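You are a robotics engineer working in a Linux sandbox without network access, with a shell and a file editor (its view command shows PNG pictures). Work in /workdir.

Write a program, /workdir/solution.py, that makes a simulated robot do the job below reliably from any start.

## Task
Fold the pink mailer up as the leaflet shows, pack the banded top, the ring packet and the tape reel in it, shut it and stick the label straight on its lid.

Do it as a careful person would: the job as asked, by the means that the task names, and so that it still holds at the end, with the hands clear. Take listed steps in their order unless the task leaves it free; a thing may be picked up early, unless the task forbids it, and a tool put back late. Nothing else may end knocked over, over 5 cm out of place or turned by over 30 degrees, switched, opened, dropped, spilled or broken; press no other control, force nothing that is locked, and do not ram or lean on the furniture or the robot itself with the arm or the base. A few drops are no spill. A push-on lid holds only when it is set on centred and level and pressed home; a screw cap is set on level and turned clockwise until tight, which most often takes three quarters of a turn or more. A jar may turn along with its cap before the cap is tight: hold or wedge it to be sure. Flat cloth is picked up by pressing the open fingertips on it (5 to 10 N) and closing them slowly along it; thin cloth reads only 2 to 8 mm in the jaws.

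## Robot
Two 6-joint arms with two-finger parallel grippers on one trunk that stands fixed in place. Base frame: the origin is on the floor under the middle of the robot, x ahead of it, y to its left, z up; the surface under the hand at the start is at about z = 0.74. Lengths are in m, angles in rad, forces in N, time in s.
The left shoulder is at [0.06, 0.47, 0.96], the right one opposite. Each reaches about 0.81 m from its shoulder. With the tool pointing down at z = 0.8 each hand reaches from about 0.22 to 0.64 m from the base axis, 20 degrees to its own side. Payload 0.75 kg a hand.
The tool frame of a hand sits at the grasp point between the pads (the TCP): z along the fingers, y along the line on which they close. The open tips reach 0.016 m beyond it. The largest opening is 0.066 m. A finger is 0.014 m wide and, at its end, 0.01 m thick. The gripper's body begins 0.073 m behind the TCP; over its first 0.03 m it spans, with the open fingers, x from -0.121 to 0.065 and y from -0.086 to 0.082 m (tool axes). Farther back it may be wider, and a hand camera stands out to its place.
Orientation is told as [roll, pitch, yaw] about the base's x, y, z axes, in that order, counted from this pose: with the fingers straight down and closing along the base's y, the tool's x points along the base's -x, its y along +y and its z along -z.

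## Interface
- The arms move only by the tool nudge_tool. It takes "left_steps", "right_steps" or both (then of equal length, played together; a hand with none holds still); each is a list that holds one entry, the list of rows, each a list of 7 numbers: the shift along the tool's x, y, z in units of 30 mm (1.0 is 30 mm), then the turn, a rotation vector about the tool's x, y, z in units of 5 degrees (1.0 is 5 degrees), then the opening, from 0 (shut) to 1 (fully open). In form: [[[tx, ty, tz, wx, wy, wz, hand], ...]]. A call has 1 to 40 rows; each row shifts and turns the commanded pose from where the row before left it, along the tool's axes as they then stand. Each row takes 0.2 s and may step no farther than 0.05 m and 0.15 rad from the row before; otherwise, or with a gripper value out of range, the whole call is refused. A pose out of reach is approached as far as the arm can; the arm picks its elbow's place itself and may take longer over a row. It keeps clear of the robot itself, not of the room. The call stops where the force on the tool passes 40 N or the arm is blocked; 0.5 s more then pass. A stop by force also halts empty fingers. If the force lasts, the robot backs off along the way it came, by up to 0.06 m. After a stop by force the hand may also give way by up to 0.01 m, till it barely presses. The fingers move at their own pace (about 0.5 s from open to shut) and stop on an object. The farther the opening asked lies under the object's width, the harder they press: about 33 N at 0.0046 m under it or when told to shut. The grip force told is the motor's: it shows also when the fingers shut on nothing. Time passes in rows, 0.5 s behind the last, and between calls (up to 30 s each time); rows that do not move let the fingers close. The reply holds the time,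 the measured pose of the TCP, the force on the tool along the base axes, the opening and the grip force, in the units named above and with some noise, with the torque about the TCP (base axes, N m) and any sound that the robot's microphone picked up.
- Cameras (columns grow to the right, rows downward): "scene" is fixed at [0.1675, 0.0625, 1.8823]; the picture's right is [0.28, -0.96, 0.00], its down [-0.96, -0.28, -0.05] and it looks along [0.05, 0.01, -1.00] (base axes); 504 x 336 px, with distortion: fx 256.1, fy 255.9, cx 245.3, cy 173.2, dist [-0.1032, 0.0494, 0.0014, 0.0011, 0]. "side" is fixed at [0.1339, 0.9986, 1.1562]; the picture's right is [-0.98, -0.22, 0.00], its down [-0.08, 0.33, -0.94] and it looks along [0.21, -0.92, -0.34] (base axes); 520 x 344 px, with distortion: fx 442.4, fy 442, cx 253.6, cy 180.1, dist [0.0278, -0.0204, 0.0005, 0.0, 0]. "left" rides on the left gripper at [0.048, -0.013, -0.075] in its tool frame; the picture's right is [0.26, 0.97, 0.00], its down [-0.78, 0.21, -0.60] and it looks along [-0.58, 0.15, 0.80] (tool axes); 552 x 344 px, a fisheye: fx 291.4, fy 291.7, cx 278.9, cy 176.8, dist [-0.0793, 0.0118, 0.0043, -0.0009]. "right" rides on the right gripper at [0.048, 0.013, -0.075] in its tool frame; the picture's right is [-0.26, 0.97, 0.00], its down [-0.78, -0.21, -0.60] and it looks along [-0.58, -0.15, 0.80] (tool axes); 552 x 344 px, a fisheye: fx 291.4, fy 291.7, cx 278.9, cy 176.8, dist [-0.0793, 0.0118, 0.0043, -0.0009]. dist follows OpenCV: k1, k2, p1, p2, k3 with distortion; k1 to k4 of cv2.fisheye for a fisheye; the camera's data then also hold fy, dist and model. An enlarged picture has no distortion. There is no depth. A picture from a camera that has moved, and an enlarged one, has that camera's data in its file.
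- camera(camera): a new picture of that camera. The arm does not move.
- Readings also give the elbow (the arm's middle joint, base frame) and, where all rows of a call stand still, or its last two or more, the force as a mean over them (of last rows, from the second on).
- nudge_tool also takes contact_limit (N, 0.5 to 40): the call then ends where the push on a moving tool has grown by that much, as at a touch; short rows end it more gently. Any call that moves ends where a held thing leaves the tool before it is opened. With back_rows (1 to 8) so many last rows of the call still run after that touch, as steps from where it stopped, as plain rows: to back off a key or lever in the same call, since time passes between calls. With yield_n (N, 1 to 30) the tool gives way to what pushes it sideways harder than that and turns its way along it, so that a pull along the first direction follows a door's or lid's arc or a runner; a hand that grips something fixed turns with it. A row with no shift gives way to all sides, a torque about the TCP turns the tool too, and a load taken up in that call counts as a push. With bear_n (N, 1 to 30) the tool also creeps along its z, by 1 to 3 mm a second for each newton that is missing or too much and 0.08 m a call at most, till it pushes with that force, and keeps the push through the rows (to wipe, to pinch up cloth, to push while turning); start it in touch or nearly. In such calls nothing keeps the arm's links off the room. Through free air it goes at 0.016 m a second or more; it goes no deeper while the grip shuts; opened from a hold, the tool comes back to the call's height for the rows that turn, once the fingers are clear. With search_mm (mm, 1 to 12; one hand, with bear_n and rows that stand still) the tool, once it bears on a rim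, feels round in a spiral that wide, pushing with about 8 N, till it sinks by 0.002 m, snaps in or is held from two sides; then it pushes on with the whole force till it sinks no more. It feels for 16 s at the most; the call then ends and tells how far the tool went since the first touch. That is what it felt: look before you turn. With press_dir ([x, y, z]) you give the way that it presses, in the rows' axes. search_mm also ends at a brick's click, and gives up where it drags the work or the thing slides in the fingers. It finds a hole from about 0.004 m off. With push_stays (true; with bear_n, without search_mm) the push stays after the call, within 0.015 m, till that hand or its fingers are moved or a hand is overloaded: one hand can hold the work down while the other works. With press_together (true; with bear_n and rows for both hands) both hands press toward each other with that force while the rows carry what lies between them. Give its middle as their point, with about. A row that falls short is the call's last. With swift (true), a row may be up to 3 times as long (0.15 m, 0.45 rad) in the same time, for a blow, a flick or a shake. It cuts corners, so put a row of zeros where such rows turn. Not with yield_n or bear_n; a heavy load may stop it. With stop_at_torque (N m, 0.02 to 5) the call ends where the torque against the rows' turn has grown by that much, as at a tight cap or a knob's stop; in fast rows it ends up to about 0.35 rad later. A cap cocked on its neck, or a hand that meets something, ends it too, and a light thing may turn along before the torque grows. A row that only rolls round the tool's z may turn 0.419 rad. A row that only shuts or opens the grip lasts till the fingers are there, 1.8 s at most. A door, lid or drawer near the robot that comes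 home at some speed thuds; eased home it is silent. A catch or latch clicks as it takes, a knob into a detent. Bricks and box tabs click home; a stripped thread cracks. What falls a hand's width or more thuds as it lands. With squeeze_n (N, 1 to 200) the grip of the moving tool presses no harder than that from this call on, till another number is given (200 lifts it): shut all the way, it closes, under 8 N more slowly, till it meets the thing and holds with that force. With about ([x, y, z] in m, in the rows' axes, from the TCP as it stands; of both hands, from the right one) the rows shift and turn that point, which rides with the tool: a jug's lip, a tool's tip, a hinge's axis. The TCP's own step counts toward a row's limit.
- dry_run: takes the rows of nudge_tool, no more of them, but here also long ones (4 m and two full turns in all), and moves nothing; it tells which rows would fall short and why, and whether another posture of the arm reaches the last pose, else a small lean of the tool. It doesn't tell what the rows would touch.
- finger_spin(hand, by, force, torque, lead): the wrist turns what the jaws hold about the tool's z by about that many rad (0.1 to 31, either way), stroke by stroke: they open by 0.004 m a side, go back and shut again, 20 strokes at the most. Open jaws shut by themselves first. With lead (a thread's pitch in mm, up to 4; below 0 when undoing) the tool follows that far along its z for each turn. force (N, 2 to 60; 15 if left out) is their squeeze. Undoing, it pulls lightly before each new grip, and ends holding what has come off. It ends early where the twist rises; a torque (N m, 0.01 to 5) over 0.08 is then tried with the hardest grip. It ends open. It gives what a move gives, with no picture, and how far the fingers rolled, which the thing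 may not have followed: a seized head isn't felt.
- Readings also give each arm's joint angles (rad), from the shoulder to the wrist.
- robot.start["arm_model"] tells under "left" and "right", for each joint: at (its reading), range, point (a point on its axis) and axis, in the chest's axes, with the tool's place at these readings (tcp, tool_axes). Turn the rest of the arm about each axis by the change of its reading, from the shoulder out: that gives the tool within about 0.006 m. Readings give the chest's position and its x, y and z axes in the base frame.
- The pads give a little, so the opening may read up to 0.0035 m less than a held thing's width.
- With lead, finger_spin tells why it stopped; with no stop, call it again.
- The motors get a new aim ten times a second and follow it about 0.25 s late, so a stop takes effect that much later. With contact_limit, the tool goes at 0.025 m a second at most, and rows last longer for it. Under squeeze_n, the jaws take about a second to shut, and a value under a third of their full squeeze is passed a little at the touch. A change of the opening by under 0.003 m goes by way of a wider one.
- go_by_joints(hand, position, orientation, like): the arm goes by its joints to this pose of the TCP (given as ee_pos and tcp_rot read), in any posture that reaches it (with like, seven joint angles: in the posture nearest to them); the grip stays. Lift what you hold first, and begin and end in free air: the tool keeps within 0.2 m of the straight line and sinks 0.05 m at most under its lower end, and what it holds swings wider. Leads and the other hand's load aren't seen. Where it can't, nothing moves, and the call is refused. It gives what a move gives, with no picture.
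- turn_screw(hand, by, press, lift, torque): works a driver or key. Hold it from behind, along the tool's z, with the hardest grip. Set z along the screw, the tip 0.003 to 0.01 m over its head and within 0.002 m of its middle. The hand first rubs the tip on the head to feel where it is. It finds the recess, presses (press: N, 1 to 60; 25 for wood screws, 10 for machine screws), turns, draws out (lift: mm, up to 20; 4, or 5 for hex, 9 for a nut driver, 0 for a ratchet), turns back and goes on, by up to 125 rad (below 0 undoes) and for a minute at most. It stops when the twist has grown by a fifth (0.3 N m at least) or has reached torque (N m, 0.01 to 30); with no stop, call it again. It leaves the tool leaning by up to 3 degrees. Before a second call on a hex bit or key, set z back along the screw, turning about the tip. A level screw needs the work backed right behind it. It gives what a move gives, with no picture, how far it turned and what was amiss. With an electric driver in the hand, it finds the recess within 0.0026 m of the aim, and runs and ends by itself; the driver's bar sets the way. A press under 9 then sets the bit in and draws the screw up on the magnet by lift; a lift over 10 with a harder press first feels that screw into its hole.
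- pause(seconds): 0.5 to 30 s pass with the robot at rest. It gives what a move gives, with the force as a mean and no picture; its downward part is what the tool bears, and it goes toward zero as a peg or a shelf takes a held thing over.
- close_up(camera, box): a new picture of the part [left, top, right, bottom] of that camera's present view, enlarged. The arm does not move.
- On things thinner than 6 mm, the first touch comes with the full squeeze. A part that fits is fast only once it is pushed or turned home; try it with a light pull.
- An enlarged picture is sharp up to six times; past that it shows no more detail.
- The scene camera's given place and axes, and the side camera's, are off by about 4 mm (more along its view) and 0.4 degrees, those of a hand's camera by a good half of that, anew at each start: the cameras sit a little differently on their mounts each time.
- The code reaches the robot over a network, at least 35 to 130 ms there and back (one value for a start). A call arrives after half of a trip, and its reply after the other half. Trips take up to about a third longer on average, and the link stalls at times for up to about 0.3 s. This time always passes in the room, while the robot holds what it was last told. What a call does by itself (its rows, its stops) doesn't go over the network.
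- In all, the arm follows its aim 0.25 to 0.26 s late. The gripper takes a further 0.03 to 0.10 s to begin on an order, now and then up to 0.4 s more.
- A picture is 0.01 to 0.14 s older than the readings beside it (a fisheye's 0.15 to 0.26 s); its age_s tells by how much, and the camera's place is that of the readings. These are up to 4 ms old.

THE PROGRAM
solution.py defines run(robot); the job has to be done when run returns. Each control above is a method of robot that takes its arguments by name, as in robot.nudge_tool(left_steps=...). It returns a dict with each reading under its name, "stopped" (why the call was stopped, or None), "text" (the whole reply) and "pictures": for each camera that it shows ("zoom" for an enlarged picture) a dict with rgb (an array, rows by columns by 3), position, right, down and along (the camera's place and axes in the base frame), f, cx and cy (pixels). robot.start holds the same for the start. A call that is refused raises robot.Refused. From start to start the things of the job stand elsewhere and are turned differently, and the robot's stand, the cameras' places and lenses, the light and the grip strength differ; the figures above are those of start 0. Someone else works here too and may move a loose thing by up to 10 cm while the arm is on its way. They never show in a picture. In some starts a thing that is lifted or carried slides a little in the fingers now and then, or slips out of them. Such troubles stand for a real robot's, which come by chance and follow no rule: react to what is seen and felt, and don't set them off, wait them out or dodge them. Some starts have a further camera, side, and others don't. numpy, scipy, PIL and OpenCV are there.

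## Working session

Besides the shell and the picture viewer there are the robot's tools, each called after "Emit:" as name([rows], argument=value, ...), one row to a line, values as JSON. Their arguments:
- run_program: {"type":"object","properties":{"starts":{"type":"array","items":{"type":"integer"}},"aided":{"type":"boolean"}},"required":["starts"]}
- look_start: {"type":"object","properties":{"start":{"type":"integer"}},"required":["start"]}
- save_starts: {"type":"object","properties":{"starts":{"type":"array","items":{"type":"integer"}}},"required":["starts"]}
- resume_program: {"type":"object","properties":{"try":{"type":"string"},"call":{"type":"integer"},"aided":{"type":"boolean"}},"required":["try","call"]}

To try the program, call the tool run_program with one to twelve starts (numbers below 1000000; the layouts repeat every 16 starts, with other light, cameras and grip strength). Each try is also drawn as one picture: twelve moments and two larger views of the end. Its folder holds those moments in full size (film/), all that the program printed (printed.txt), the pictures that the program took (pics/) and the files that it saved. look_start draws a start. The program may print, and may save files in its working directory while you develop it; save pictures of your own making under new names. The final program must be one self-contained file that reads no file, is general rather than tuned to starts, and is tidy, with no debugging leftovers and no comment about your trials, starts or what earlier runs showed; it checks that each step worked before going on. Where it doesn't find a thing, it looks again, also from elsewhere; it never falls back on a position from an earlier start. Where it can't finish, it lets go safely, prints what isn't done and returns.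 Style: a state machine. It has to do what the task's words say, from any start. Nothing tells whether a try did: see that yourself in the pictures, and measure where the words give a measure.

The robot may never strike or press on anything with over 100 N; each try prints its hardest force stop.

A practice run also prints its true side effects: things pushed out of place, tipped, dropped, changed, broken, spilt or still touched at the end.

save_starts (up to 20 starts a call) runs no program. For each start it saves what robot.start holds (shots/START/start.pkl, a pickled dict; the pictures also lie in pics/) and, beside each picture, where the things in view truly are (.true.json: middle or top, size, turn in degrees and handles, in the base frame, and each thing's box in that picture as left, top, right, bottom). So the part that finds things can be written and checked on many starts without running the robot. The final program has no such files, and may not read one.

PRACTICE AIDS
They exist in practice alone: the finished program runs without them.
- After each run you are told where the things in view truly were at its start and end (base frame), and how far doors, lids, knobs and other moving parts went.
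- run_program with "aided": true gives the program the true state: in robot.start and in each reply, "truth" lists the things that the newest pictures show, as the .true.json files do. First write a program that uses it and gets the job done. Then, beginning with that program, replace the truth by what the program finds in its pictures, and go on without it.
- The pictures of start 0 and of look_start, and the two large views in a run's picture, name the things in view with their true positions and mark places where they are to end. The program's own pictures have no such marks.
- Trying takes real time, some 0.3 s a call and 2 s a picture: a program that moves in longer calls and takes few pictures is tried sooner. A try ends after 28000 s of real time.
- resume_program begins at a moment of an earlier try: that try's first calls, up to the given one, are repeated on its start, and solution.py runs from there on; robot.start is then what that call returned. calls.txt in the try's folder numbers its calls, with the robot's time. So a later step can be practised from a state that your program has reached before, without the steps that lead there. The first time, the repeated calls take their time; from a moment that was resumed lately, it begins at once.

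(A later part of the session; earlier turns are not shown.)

```bash
cd /workdir; ls; wc -l src/*.py *.py; cat src/a_base.py
```

```text
__pycache__
an1.py
an2.py
an3.py
an4.py
an5.py
an6.py
an7.py
an8.py
cal.pkl
clear.py
dev.py
kin.py
kq.py
lay.py
mont.py
pics
pr.sh
rect0.py
runs
sh.py
shots
solution.py
src
start0
t1.py
t2.py
v
vis.py
  385 src/a_base.py
  254 src/b_move.py
  284 src/c_job.py
   15 an1.py
   19 an2.py
   36 an3.py
   34 an4.py
   16 an5.py
   16 an6.py
   32 an7.py
   23 an8.py
   42 clear.py
   93 dev.py
   33 kin.py
   13 kq.py
   27 lay.py
   17 mont.py
   38 rect0.py
    7 sh.py
   31 solution.py
   11 t1.py
    8 t2.py
   67 vis.py
 1501 total
import cv2
import numpy as np
from scipy.ndimage import map_coordinates
from scipy.optimize import least_squares
from scipy.spatial.transform import Rotation

MM = 0.001
TABLE = 0.74
HANDS = ("left", "right")
SIGN = {"left": -1, "right": 1}
EX, EY, EZ = np.eye(3)
DOWN = np.diag([-1.0, 1.0, -1.0])


class Trouble(Exception):
    """A step that could not be done."""


def vec(*x):
    return np.array(x, float)


def unit(v):
    v = np.asarray(v, float)
    return v / (np.linalg.norm(v, axis=-1, keepdims=True) + 1e-12)


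def turn(v):
    return Rotation.from_rotvec(v).as_matrix()


def turn_of(R):
    return Rotation.from_matrix(R).as_rotvec()


def rot_y(a):
    c, s = np.cos(a), np.sin(a)
    return np.array([[c, 0, s], [0, 1, 0], [-s, 0, c]])


def rot_z(a):
    c, s = np.cos(a), np.sin(a)
    return np.array([[c, -s, 0], [s, c, 0], [0, 0, 1]])


def wrap(a, period=2 * np.pi):
    return (a + period / 2) % period - period / 2


def sind(a):
    return np.sin(np.radians(a))


def cosd(a):
    return np.cos(np.radians(a))


# ---------------------------------------------------------------- arms

class Arm:
    """Kinematics of one arm, with its joints' offsets, sag and friction. Poses are those of the fingertips."""

    UPPER = vec(0.05955, 0, 0.3)
    FOREARM, TO_TCP, TO_TIP = 0.3, 0.1997, 0.2157
    LOW = vec(-3.05, -1.81, 0.04, -3.05, -1.83, -3.05)
    HIGH = vec(3.05, 1.22, 3.10, 3.05, 2.19, 3.05)
    STIFFNESS = vec(80, 265, 340, 30, 90, 30)
    PLAY = vec(2.5, 0, 0, 3, 3.5, 3.3) * 1e-3

    def __init__(self, hand, start):
        self.hand, self.side = hand, SIGN[hand]
        self.shoulder = np.array(start["chest position"]) + vec(0.06, -0.47 * self.side, 0)
        self.mirror = vec(self.side, 1, 1, self.side, 1, self.side)
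        self.offset = np.zeros(6)
        self.mount = np.zeros(6)
        self.lag = np.array([[0, 3.7, 3.3, 12, 7, 0], [0, 0.7, -0.2, 12, 7, 0]]) * 1e-3
        self.lag_samples = np.ones((2, 6))
        self.bias = np.zeros(6)
        self.lean = np.zeros(6)
        self.travel = np.zeros(6)
        self.force = np.zeros(3)
        self.grip = 1.0
        self.read(start)
        self.aim = self.q.copy()
        self.command = self.q.copy()

    def read(self, reply):
        self.reading = np.delete(reply[self.hand + "_joint angles"], 2)
        self.width = reply[self.hand + "_width"]
        self.load = np.array(reply[self.hand + "_force"])

    @property
    def q(self):
        return self.reading + self.offset

    def chain(self, q, length=TO_TIP):
        q = q * self.mirror
        R0 = rot_z(q[0])
        R1 = R0 @ rot_y(q[1])
        elbow = self.shoulder + R1 @ self.UPPER
        R2 = R1 @ rot_y(q[2])
        wrist = elbow + R2[:, 2] * self.FOREARM
        R3 = R2 @ rot_z(q[3])
        R = R3 @ rot_y(q[4]) @ rot_z(q[5])
        points = np.array([self.shoulder, self.shoulder, elbow, wrist, wrist, wrist])
        axes = np.array([EZ, R0[:, 1], R0[:, 1], R2[:, 2], R3[:, 1], R[:, 2]]) * self.mirror[:, None]
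        return wrist + R[:, 2] * length, R, points, axes

    def pose(self, q=None):
        return self.chain(self.q if q is None else q)[:2]

    def solve(self, p, R, near):
        """Joint angles for a pose, in the posture nearest to `near`; None if there are none."""
        w = p - R[:, 2] * self.TO_TIP - self.shoulder
        upper, d = np.linalg.norm(self.UPPER), np.linalg.norm(w)
        if not 0.1 < d < upper + self.FOREARM - 1e-4:
            return None
        crook = np.arctan2(self.UPPER[0], self.UPPER[2])
        bend = np.arccos((d * d - upper ** 2 - self.FOREARM ** 2) / (2 * upper * self.FOREARM))
        lift = np.arctan2(self.FOREARM * np.sin(bend), upper + self.FOREARM * np.cos(bend))
        q0, q1, q2 = np.arctan2(w[1], w[0]), np.arctan2(np.hypot(w[0], w[1]), w[2]) - lift - crook, bend + crook
        W = (rot_z(q0) @ rot_y(q1 + q2)).T @ R
        q3, q4, q5 = np.arctan2(W[1, 2], W[0, 2]), np.arccos(np.clip(W[2, 2], -1, 1)), np.arctan2(W[2, 1], -W[2, 0])
        both = [vec(q0, q1, q2, q3, q4, q5) * self.mirror,
                vec(q0, q1, q2, wrap(q3 + np.pi), -q4, wrap(q5 + np.pi)) * self.mirror]
        q = min(both, key=lambda x: np.abs(x - near).sum())
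        return q if (q > self.LOW).all() and (q < self.HIGH).all() else None

    def weight(self, q):
        """The torques that gravity puts on the joints."""
        p, R, points, axes = self.chain(q)
        masses = ((0.8, (points[1] + points[2]) / 2, 1), (0.7, (points[2] + 2 * points[3]) / 3, 2),
                  (0.3, points[3], 3), (0.9, p - 0.126 * R[:, 2] - 0.01 * R[:, 0], 5))
        torque = np.zeros(6)
        for mass, centre, last in masses:
            torque[:last + 1] += (np.cross(centre - points, -9.81 * mass * EZ) * axes).sum(1)[:last + 1]
        return torque

    def trail(self, q, lean):
        """How far the joints rest from their command, having last moved in the directions `lean`."""
        return self.weight(q) * (self.lag[0] * (1 - lean) + self.lag[1] * (1 + lean)) / 2 - self.PLAY * lean

    def learn(self):
        """Refine the shoulder's and the elbow's friction from a move that has just ended in free air."""
        for j in (1, 2):
            if abs(self.travel[j]) > 0.015:
                k = int(self.travel[j] > 0)
                self.lag_samples[k, j] += 1
                seen = (self.reading[j] - self.command[j]) / self.weight(self.q)[j]
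                self.lag[k, j] += (seen - self.lag[k, j]) / min(self.lag_samples[k, j], 8)

    def halted(self):
        """After a stop, the commanded pose is the measured one."""
        self.command, self.aim, self.force, self.lean = self.reading, self.q, np.zeros(3), np.zeros(6)

    def row_to(self, q, grip, force):
        """The row that brings the joints to q and pushes with `force`, with sag and friction allowed for."""
        step = q - self.aim
        self.lean = np.clip(self.lean + step / 0.002, -1, 1)
        self.travel = np.where(self.travel * step < 0, 0, self.travel) + step
        p, _, points, axes = self.chain(q)
        push = (np.cross(p - points, force) * axes).sum(1) / self.STIFFNESS
        command = q - self.offset - self.trail(q, self.lean) - self.bias + push
        p0, R0 = self.chain(self.command, self.TO_TCP)[:2]
        p1, R1 = self.chain(command, self.TO_TCP)[:2]
        self.aim, self.command, self.grip, self.force = q, command, grip, force
        return [*(R0.T @ (p1 - p0) / 0.03), *(np.degrees(turn_of(R0.T @ R1)) / 5), float(grip)]


# ---------------------------------------------------------------- pictures

class View:
    """A picture with the place of its camera."""

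    def __init__(self, picture):
        self.data = {k: v for k, v in picture.items() if k != "rgb"}
        self.rgb = picture["rgb"]
        u, _, vt = np.linalg.svd(np.array([picture["right"], picture["down"], picture["along"]]).T)
        self.R, self.t = u @ vt, np.array(picture["position"])
        self.told = self.R, self.t
        smooth = cv2.GaussianBlur(self.rgb.astype(np.float32), (0, 0), 0.7)
        self.light = smooth.mean(2)
        self.pink = (smooth[..., 0] - smooth[..., 1]) / (self.light + 20)
        self.evidence = np.where(self.pink > 0.2, 1, np.where(self.light > 75, -1, 0)).astype(np.int8)

    def project(self, P, R=None, t=None):
        X = (np.asarray(P) - (self.t if t is None else t)) @ (self.R if R is None else R)
        d, k = self.data, self.data.get("dist")
        if d.get("model") == "fisheye":
            r = np.hypot(X[..., 0], X[..., 1]) + 1e-12
            a = np.minimum(np.arctan2(r, X[..., 2]), 1.4)
            s = a * (1 + k[0] * a ** 2 + k[1] * a ** 4 + k[2] * a ** 6 + k[3] * a ** 8) / r
            x, y = X[..., 0] * s, X[..., 1] * s
        else:
            z = np.maximum(X[..., 2], 1e-3)
            x, y = X[..., 0] / z, X[..., 1] / z
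            if d.get("model") == "radial":
                r2 = x * x + y * y
                s = 1 + k[0] * r2 + k[1] * r2 ** 2 + k[4] * r2 ** 3
                x, y = (x * s + 2 * k[2] * x * y + k[3] * (r2 + 2 * x * x),
                        y * s + k[2] * (r2 + 2 * y * y) + 2 * k[3] * x * y)
        return np.stack([d["f"] * x + d["cx"], d.get("fy", d["f"]) * y + d["cy"]], -1)

    def inside(self, q, margin=2):
        h, w = self.light.shape
        return (q[..., 0] > margin) & (q[..., 0] < w - 1 - margin) & (q[..., 1] > margin) & (q[..., 1] < h - 1 - margin)

    @staticmethod
    def sample(image, q):
        return map_coordinates(image, [q[..., 1], q[..., 0]], order=1, mode="nearest")

    def pink_edges(self, q, normal, reach):
        """For each pixel q: how far along its normal the pink ends, and whether it does."""
        s, k = np.arange(-reach - 2.5, reach + 2.51, 0.5), 5
        xy = q[:, None] + normal[:, None] * s[None, :, None]
        pink, light = self.sample(self.pink, xy), self.sample(self.light, xy)
        drop = (pink[:, :-2 * k] - pink[:, 2 * k:]) * (light[:, 2 * k:] > 70) * (light[:, :-2 * k] > 60)
        first, rows = np.argmax(drop - 0.0005 * np.abs(s[k:-k]), 1), np.arange(len(q))
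        step = (pink * (light + 20))[rows[:, None], first[:, None] + np.arange(2 * k + 1)]
        share = np.clip((step - step[:, -1:]) / (step[:, :1] - step[:, -1:] + 1e-6), 0, 1).sum(1)
        return s[first] + 0.5 * (share - 0.5), self.inside(xy).all(1) & (drop[rows, first] > 0.1)

    def match_outline(self, P, N, reach):
        """Which points P of a flat outline with normals N show as an edge, with the edge's pixels and normals."""
        q = self.project(P)
        along = self.project(P + np.cross(N, EZ) * MM) - q
        normal = unit(np.stack([along[:, 1], -along[:, 0]], 1))
        normal *= np.sign((normal * (self.project(P + N * MM) - q)).sum(1))[:, None]
        shift, seen = self.pink_edges(q, normal, reach)
        seen &= (P - self.t) @ self.R[:, 2] > 0.03
        return seen, (q + normal * shift[:, None])[seen], normal[seen]


# ---------------------------------------------------------------- the flat blank
# The mailer's frame: u to its right, v to its back, w up, in mm from the middle of the floor's underside.

CARD = 2.7
BLANK_HALF = [
    [(0, -110.6), (5.6, -112.2), (9.5, -115.8), (11, -121.3), (80, -121.3)],
    [(81, -119.4), (99.2, -118.1), (124, -103.8), (124, -55.8), (120, -51.5)],
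    [(125, -50.4), (156.3, -50.4)], [(157, -46.3), (232.8, -43), (232.8, -11)],
    [(232.8, 11), (232.8, 43), (157, 46.3)], [(156.3, 50.4), (125, 50.4)],
    [(120, 52), (124, 56.5), (124, 104), (99.4, 118.5), (82, 119.6)],
    [(76, 125), (82, 125.7), (93, 129.3), (103.4, 134.7), (113.8, 142), (125, 152.4), (135.2, 164.2), (135.2, 187),
     (73, 210)],
    [(67, 219), (67, 262), (65.3, 269.8), (60.5, 277), (53.5, 281.6), (45.5, 283.3), (0, 283.3)]]


def blank_outline(step=4):
    P, N = [], []
    for line in BLANK_HALF:
        for a, b in zip(np.array(line), np.array(line[1:])):
            n, d = max(1, int(np.linalg.norm(b - a) / step)), unit(b - a)
            for t in (np.arange(n) + 0.5) / n:
                u, v = a + (b - a) * t
                P += [(u, v, CARD), (-u, v, CARD)]
                N += [(d[1], -d[0], 0), (-d[1], -d[0], 0)]
    return np.array(P), np.array(N)


class Place:
    """Where the mailer stands: the middle of its floor, and its turn from square to the robot."""

    def __init__(self, x, y, yaw):
        self.x = vec(x, y, yaw)
        self.origin, self.R = vec(x, y, TABLE), rot_z(yaw - np.pi / 2)

    def at(self, P):
        return np.asarray(P, float) * MM @ self.R.T + self.origin

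    def local(self, P):
        return (np.asarray(P) - self.origin) @ self.R / MM


# ---------------------------------------------------------------- the mailer as hinged panels

def panel_table():
    """name: (parent, a point of the crease, the way out from it, outline), all as they lie in the flat blank."""
    def both(half):
        return half + [(-u, v) for u, v in half[::-1] if u]

    ear = [(80, 51.7), (120, 51.7), (124, 56), (124, 104), (99.3, 118.3), (80, 119.6)]
    table = {
        "floor": (None, None, None, both([(83.2, -49), (83.2, 49)])),
        "front": ("floor", (0, -49), (0, -1), both(BLANK_HALF[0] + [(80, -49)])),
        "back": ("floor", (0, 49), (0, 1), both([(80, 49), (80, 122.2)])),
        "lid": ("back", (0, 122.2), (0, 1), both([(72.5, 122.2), (72.5, 217.3)])),
        "tuck": ("lid", (0, 217.3), (0, 1), both([(67, 217.3)] + BLANK_HALF[-1][1:-1]))}
    for side, s in SIGN.items():
        for name, parent, u, outline in (
                ("front ear", "front", 80, [(u, -v) for u, v in ear[::-1]]),
                ("back ear", "back", 80, ear),
                ("wing", "lid", 72.5, [(72.5, 125)] + BLANK_HALF[-2][1:-1] + [(72.5, 210.2)]),
                ("outer", "floor", 83.2, [(83.2, -50.4), (156.2, -50.4), (156.2, 50.4), (83.2, 50.4)]),
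                ("top", side + " outer", 156.2, [(156.2, -46.3), (163, -46.3), (163, 46.3), (156.2, 46.3)]),
                ("inner", side + " top", 163, [(163, -46.3), (232.8, -43), (232.8, 43), (163, 46.3)])):
            table[side + " " + name] = (parent, (s * u, 0), (s, 0), [(s * u, v) for u, v in outline[::s]])
    return table


PANELS = panel_table()


def panel_frames(folds):
    """For each panel, the turn and shift that take it from the flat blank to where these folds (degrees) put it."""
    frames = {"floor": (np.eye(3), np.zeros(3))}
    for name, (parent, crease, out, _) in PANELS.items():
        if parent:
            R0, t0 = frames[parent]
            R, c = turn(vec(out[1], -out[0], 0) * np.radians(folds.get(name, 0))), vec(*crease, CARD / 2)
            frames[name] = R0 @ R, R0 @ (c - R @ c) + t0
    return frames


def panel_rims(step=5):
    """Points round each panel's outline, the directions along it, and the panels they belong to."""
    points, along, owner = [], [], []
    for i, (_, _, _, outline) in enumerate(PANELS.values()):
        corners = np.array(outline, float)
        for a, b in zip(corners, np.roll(corners, -1, 0)):
            n = int(np.ceil(np.linalg.norm(b - a) / step))
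            points += [a + (b - a) * t for t in np.arange(n) / n]
            along += [(b - a) / n] * n
            owner += [i] * n
    return np.array(points), np.array(along), np.array(owner)


RIM, RIM_STEP, RIM_OWNER = panel_rims()


def rim_points(place, folds, eye, shift=0.0):
    """The rims of the faces that the mailer turns toward an eye, in the base frame."""
    frames = panel_frames(folds)
    R, t = (np.array([frames[name][k] for name in PANELS]) for k in (0, 1))
    upper = ((place.local(eye) - t) * R[:, :, 2]).sum(1) > CARD / 2
    flat = np.c_[RIM + shift * RIM_STEP, CARD * upper[RIM_OWNER]]
    return place.at(np.einsum("nij,nj->ni", R[RIM_OWNER], flat) + t[RIM_OWNER])


def silhouette(view, place, folds):
    q = np.round(np.clip(view.project(rim_points(place, folds, view.t)), -2000, 2000) * 16).astype(np.int32)
    mask = np.zeros(view.light.shape, np.uint8)
    for i in range(len(PANELS)):
        cv2.fillPoly(mask, [q[RIM_OWNER == i]], 1, shift=4)
    return mask


def likeness(views, place, folds):
    """How much pink the mailer's silhouette covers, less the bright background that it covers."""
    return sum(float(view.evidence[silhouette(view, place, folds) > 0].sum()) for view in views)


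def scan_fold(views, place, folds, name, angles):
    return max(angles, key=lambda a: likeness(views, place, {**folds, name: a}))


def fit_mailer(views, place, folds, loose=(), reaches=(8, 4, 3), slack=0.01):
    """Fit the place and the folds named in `loose` to the pink edges in some views.
    Gives both, how uncertain each loose fold is, and the number of edge points that agree."""
    def model(x):
        return Place(*x[:3]), {**folds, **dict(zip(loose, x[3:]))}

    x = guess = np.r_[place.x, [folds.get(name, 0) for name in loose]]
    prior = np.r_[slack, slack, 8 * slack, [20] * len(loose)]
    for reach in reaches:
        matches = []
        for view in views:
            mask, P = silhouette(view, *model(x)), rim_points(*model(x), view.t, 0.5)
            q = view.project(P)
            along = view.project(rim_points(*model(x), view.t, 0.7)) - q
            normal = unit(np.c_[along[:, 1], -along[:, 0]])
            ahead, behind = (view.sample(mask.astype(np.float32), q + s * 3 * normal) for s in (1, -1))
            normal *= np.sign(behind - ahead)[:, None]
            shift, seen = view.pink_edges(q, normal, reach)
            seen &= (np.abs(behind - ahead) > 0.9) & ((P - view.t) @ view.R[:, 2] > 0.03)
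            matches.append((view, seen, (q + normal * shift[:, None])[seen], normal[seen]))

        def misfit(y):
            return np.concatenate([((view.project(rim_points(*model(y), view.t, 0.5)[seen]) - edge) * normal).sum(1)
                                   for view, seen, edge, normal in matches] + [(y - guess) / prior * 0.5])

        fit = least_squares(misfit, x, loss="cauchy", f_scale=max(reach / 5, 0.7), x_scale=prior, max_nfev=12)
        x = fit.x
    doubt = np.sqrt(np.diag(np.linalg.inv(fit.jac.T @ fit.jac + np.diag(0.01 / prior ** 2))))
    return *model(x), dict(zip(loose, doubt[3:])), int((np.abs(fit.fun[:-len(x)]) < 1.2).sum())
```

```bash
cd /workdir; cat src/b_move.py
```

```text
# ---------------------------------------------------------------- moving and looking

def tool(azimuth, tilt, spin=0):
    """Tool axes in the mailer's frame, for a right hand. The hand leans by `tilt` degrees toward `azimuth`
    (0 is right, -90 the front); with no spin the fingers close level and the camera is underneath."""
    return rot_z(np.radians(azimuth)) @ rot_y(np.radians(tilt)) @ np.diag([1.0, -1, -1]) @ rot_z(np.radians(spin))


def pad_tool(facing, out, side=0, camera=-90):
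    """Tool axes with the fingers closing along the azimuth `facing`. The hand leans that way by `out` degrees, and by
    `side` degrees toward its camera, which stands `camera` degrees round from there."""
    return rot_z(np.radians(facing)) @ rot_y(np.radians(out)) @ tool(camera, side)


def pad_corner(R, grip, outward):
    """From the middle of the hand: the lower corner of the outer finger's pad, with the height of the lowest point."""
    y = R[:, 1] * np.sign(R[:, 1] @ outward)
    corner = 33 * grip * y - 7 * R[:, 0] * np.sign(R[2, 0].round(6))
    return corner + EZ * min(0, 10 * y[2])


def finger_shape(fingers):
    """Points on the edges of the fingers named by 1 and -1 (mm, in the tool's axes, from the inner edge of the end)."""
    z = np.arange(0, 90, 2.0)
    wide, thick = np.minimum(28, 7 + z * 0.32), np.clip(0.45 * z, 10, 26)
    return np.concatenate([np.c_[sx * x, sy * y, -z] for sx in (1, -1) for sy in fingers
                           for x, y in ((wide, 0 * z), (7 + 0 * z, thick), ((wide + 7) / 2, thick / 2))])


def against(R, folds, panels, uv, finger=0, grip=0.0, face=-1):
    """Where the hand is when a finger (0 for both, shut) touches, over `uv`, the outer face of some panels that lie
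    in one plane. With face=1 it is the inner face."""
    axes, shift = panel_frames(folds)[panels[0]]
    points = finger_shape([finger] if finger else [1, -1]) @ R.T @ axes + vec(*uv, 0)
    outlines = [np.array(PANELS[name][3], np.float32) for name in panels]
    over = [any(cv2.pointPolygonTest(o, (u, v), False) >= 0 for o in outlines) for u, v, _ in points]
    height = CARD * (face > 0) - face * (face * points[over, 2]).min()
    return axes @ vec(*uv, height) + shift - R[:, 1] * 33 * grip * finger


class Way:
    """A waypoint of the fingertips in the base frame. What is left out stays as it was."""

    def __init__(self, p=None, R=None, grip=None, force=None, speed=0.08, rows=1):
        self.p, self.R, self.grip, self.force, self.speed, self.rows = p, R, grip, force, speed, rows


class Body:
    """Both arms and the cameras."""

    def __init__(self, robot):
        self.robot = robot
        self.arms = {h: Arm(h, robot.start) for h in HANDS}
        self.scene = View(robot.start["pictures"]["scene"])
        self.scene_error = np.zeros(6)
        self.reply = robot.start
        self.heard = ""

    def call(self, name, **arguments):
        reply = getattr(self.robot, name)(**arguments)
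        if "left_joint angles" in reply:
            self.reply = reply
            for arm in self.arms.values():
                arm.read(reply)
        return reply

    def jump(self, hand, p, R, like=None):
        """Go through free air by the joints. This also ties the commanded pose to a known one."""
        arm = self.arms[hand]
        q = arm.solve(p, R, vec(1, 0.5, 1.5, 0, 1, 0) if like is None else like)
        if q is None:
            raise Trouble("the %s hand cannot reach a pose it needs" % hand)
        command = q - arm.offset - arm.trail(q, 0)
        tcp, axes = arm.chain(command, arm.TO_TCP)[:2]
        self.call("go_by_joints", hand=hand, position=tcp.tolist(), like=np.insert(command, 2, 0).tolist(),
                  orientation=Rotation.from_matrix(axes @ DOWN).as_euler("xyz").tolist())
        arm.command, arm.aim, arm.force, arm.bias, arm.travel = command, arm.q, np.zeros(3), np.zeros(6), np.zeros(6)
        arm.lean = np.clip((q - arm.q) / (arm.trail(q, 0) - arm.trail(q, 1)), -1, 1)

    def leg(self, arm, state, way):
        """A function giving (p, R, grip, force) part of the way to a waypoint, and how many rows it needs."""
        q, grip0, force0 = state
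        p0, R0 = arm.pose(q)
        p1, R1 = p0 if way.p is None else way.p, R0 if way.R is None else way.R
        grip1, force1 = grip0 if way.grip is None else way.grip, force0 if way.force is None else way.force
        twist = turn_of(R0.T @ R1)
        rows = max(way.rows, np.linalg.norm(p1 - p0) / (0.2 * way.speed), np.linalg.norm(twist) / 0.09,
                   np.linalg.norm(force1 - force0) / 4)
        return (lambda t: (p0 + (p1 - p0) * t, R0 @ turn(twist * t), grip0 + (grip1 - grip0) * t,
                           force0 + (force1 - force0) * t)), int(np.ceil(rows - 1e-6))

    def plan(self, ways):
        """Joint angles, grips and forces, row by row, for lists of waypoints that the hands pass together."""
        state = {h: (self.arms[h].aim, self.arms[h].grip, self.arms[h].force) for h in ways}
        steps = {h: [] for h in ways}
        for i in range(max(map(len, ways.values()))):
            legs = {h: self.leg(self.arms[h], state[h], w[i] if i < len(w) else Way()) for h, w in ways.items()}
            n = max(rows for _, rows in legs.values())
            for h, (part, _) in legs.items():
                for t in np.arange(1, n + 1) / n:
                    p, R, grip, force = part(t)
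                    q = self.arms[h].solve(p, R, state[h][0])
                    if q is None or np.abs(q - state[h][0]).max() > 0.5:
                        raise Trouble("the %s hand cannot follow its path at waypoint %d" % (h, i))
                    state[h] = (q, grip, force)
                    steps[h].append(state[h])
        return steps

    def move(self, ways, free=False, **options):
        """Pass the waypoints. `free` says that the hands end touching nothing."""
        steps = self.plan(ways)
        for h in steps:
            self.arms[h].travel = np.zeros(6)
            if free:
                self.arms[h].bias = np.zeros(6)
        for first in range(0, max(map(len, steps.values())), 40):
            rows = {h + "_steps": [[self.arms[h].row_to(*s) for s in steps[h][first:first + 40]]] for h in steps}
            reply = self.call("nudge_tool", **rows, **options)
            if reply["stopped"]:
                for h in steps:
                    self.arms[h].halted()
                raise Trouble("a move was stopped: %s" % reply["stopped"])
        for h in steps if free else ():
            self.arms[h].learn()

    def error(self, hand):
        """How far the fingertips are from where they were sent."""
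        arm = self.arms[hand]
        return arm.pose()[0] - arm.pose(arm.aim)[0]

    def settle(self, *hands, within=1.5 * MM):
        """Work off what friction has left of the last move. Only for hands that touch nothing."""
        for _ in range(3):
            off = [h for h in hands if np.linalg.norm(self.error(h)) > within]
            if not off:
                return
            rows = {}
            for h in off:
                arm = self.arms[h]
                goal, miss = arm.aim, arm.q - arm.aim
                sliding = (miss * arm.lean < 0) & (np.abs(arm.lean) > 0.9)
                arm.bias += 0.5 * miss * sliding
                arm.aim = goal + miss * (np.abs(miss) > 0.0008)
                rows[h + "_steps"] = [[arm.row_to(goal, arm.grip, arm.force)]]
            self.call("nudge_tool", **rows)

    def picture(self, camera, box=None):
        if box is None:
            view = View(self.call("camera", camera=camera)["pictures"][camera])
        else:
            view = View(self.call("close_up", camera=camera, box=[int(round(x)) for x in box])["pictures"]["zoom"])
        view.camera = camera
        view.reading = self.arms[camera].reading if camera in self.arms else None
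        self.correct(view)
        return view

    def correct(self, view):
        """Put the camera of a view where it truly was."""
        R, t = view.told
        if view.camera in self.arms:
            arm = self.arms[view.camera]
            view.R, view.t = hand_camera(arm, view, arm.offset, arm.mount)
        elif view.camera == "scene":
            view.R, view.t = turn(self.scene_error[:3]) @ R, t + self.scene_error[3:]

    def from_above(self, points, margin=0.02):
        """An enlarged scene picture that holds these points."""
        q = self.scene.project(points)
        pad = margin * self.scene.data["f"] / np.linalg.norm(np.mean(points, 0) - self.scene.t)
        h, w = self.scene.light.shape
        low, high = np.maximum(q.min(0) - pad, 0), np.minimum(q.max(0) + pad, [w, h])
        return self.picture("scene", [*low, *high])


def hand_camera(arm, view, offset, mount):
    p0, R0 = arm.pose(view.reading)
    p1, R1 = arm.pose(view.reading + offset)
    return R1 @ turn(mount[:3]) @ R0.T @ view.told[0], p1 + R1 @ (R0.T @ (view.told[1] - p0) + mount[3:])


def find_blank(view):
    """The place of the flat blank, by laying its shape over the pink of a picture in all turns."""
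    cell = 0.004
    xs, ys = np.arange(-0.1, 0.85, cell), np.arange(-0.6, 0.6, cell)
    q = view.project(np.stack(np.meshgrid(xs, ys, [TABLE + CARD * MM], indexing="ij"), -1)[:, :, 0])
    pink = view.sample(view.pink, q)
    bright = view.inside(q) & (view.sample(view.light, q) > 75)
    level = np.median(pink[bright]) + 0.1
    score = np.where(bright, np.where(pink > level, 1.0, -1.0), 0).astype(np.float32)
    half = np.array([p for line in BLANK_HALF for p in line])
    shape = np.r_[half, half[::-1] * [-1, 1]]
    best = (-np.inf,)
    for yaw in np.radians(np.arange(-70, 71, 2)):
        pattern = np.zeros((161, 161), np.float32)
        corners = np.c_[shape, np.zeros(len(shape))] @ rot_z(yaw - np.pi / 2).T * MM / cell + 80
        cv2.fillPoly(pattern, [np.round(corners[:, 1::-1]).astype(np.int32)], 1)
        fit = cv2.filter2D(score, -1, pattern, borderType=cv2.BORDER_CONSTANT) / pattern.sum()
        i, j = np.unravel_index(fit.argmax(), fit.shape)
        best = max(best, (fit[i, j], xs[i], ys[j], yaw))
    return fit_blank(view, Place(*best[1:])) if best[0] > 0.5 else None


def fit_blank(view, place, reaches=(10, 5, 3)):
    P, N = blank_outline()
    for reach in reaches:
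        seen, edge, normal = view.match_outline(place.at(P), N @ place.R.T, reach)
        if seen.sum() < 60:
            return None
        fit = least_squares(lambda x: ((view.project(Place(*x).at(P[seen])) - edge) * normal).sum(1), place.x,
                            loss="cauchy", f_scale=reach / 8, x_scale=0.01)
        place = Place(*fit.x)
    return place


def locate_camera(view, place):
    """Move a view's camera to where the flat blank says it is; gives the weight matrix of that pose, or None."""
    P, N = blank_outline()
    P, N = place.at(P), N @ place.R.T
    for reach in (36, 24, 14, 8, 5, 4):
        seen, edge, normal = view.match_outline(P, N, reach)
        if seen.sum() < 40:
            return None

        def misfit(x):
            q = view.project(P[seen], turn(x[:3]) @ view.R, view.t + x[3:])
            return np.r_[((q - edge) * normal).sum(1), x[:3] * 3, x[3:] * 30]

        fit = least_squares(misfit, np.zeros(6), loss="soft_l1" if reach > 10 else "cauchy", f_scale=reach / 10,
                            x_scale=0.01)
        view.R, view.t = turn(fit.x[:3]) @ view.R, view.t + fit.x[3:]
    if (np.abs(fit.fun[:-6]) < 0.5).sum() < max(90, 0.75 * seen.sum()):
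        return None
    spread = np.linalg.inv(fit.jac.T @ fit.jac) * 0.36 + np.diag([0.001 ** 2] * 3 + [0.0003 ** 2] * 3)
    return np.linalg.cholesky(np.linalg.inv(spread)).T


def calibrate(body, place, views):
    """Fit the joints' offsets, the cameras' mounts and the blank's place to located hand pictures."""
    def misfit(x):
        true, out = Place(*(place.x + x[24:])), []
        spin = true.R @ place.R.T
        for view, weight in views:
            own = x[:12] if view.camera == "left" else x[12:24]
            R, t = hand_camera(body.arms[view.camera], view, own[:6], own[6:])
            out += list(weight @ np.r_[turn_of(spin @ view.R @ R.T), true.at(place.local(view.t)) - t])
        return np.r_[out, x / np.r_[np.tile([0.015, 0.006, 0.008, 0.04, 0.04, 0.04] + [0.003] * 6, 2), [0.01] * 3]]

    fit = least_squares(misfit, np.zeros(27), loss="soft_l1", x_scale=0.01)
    for arm, own in zip(body.arms.values(), (fit.x[:12], fit.x[12:24])):
        arm.aim = arm.aim + own[:6] - arm.offset
        arm.offset, arm.mount = own[:6], own[6:]
    return Place(*(place.x + fit.x[24:])), np.sqrt(np.mean(fit.fun[:-27] ** 2))
```

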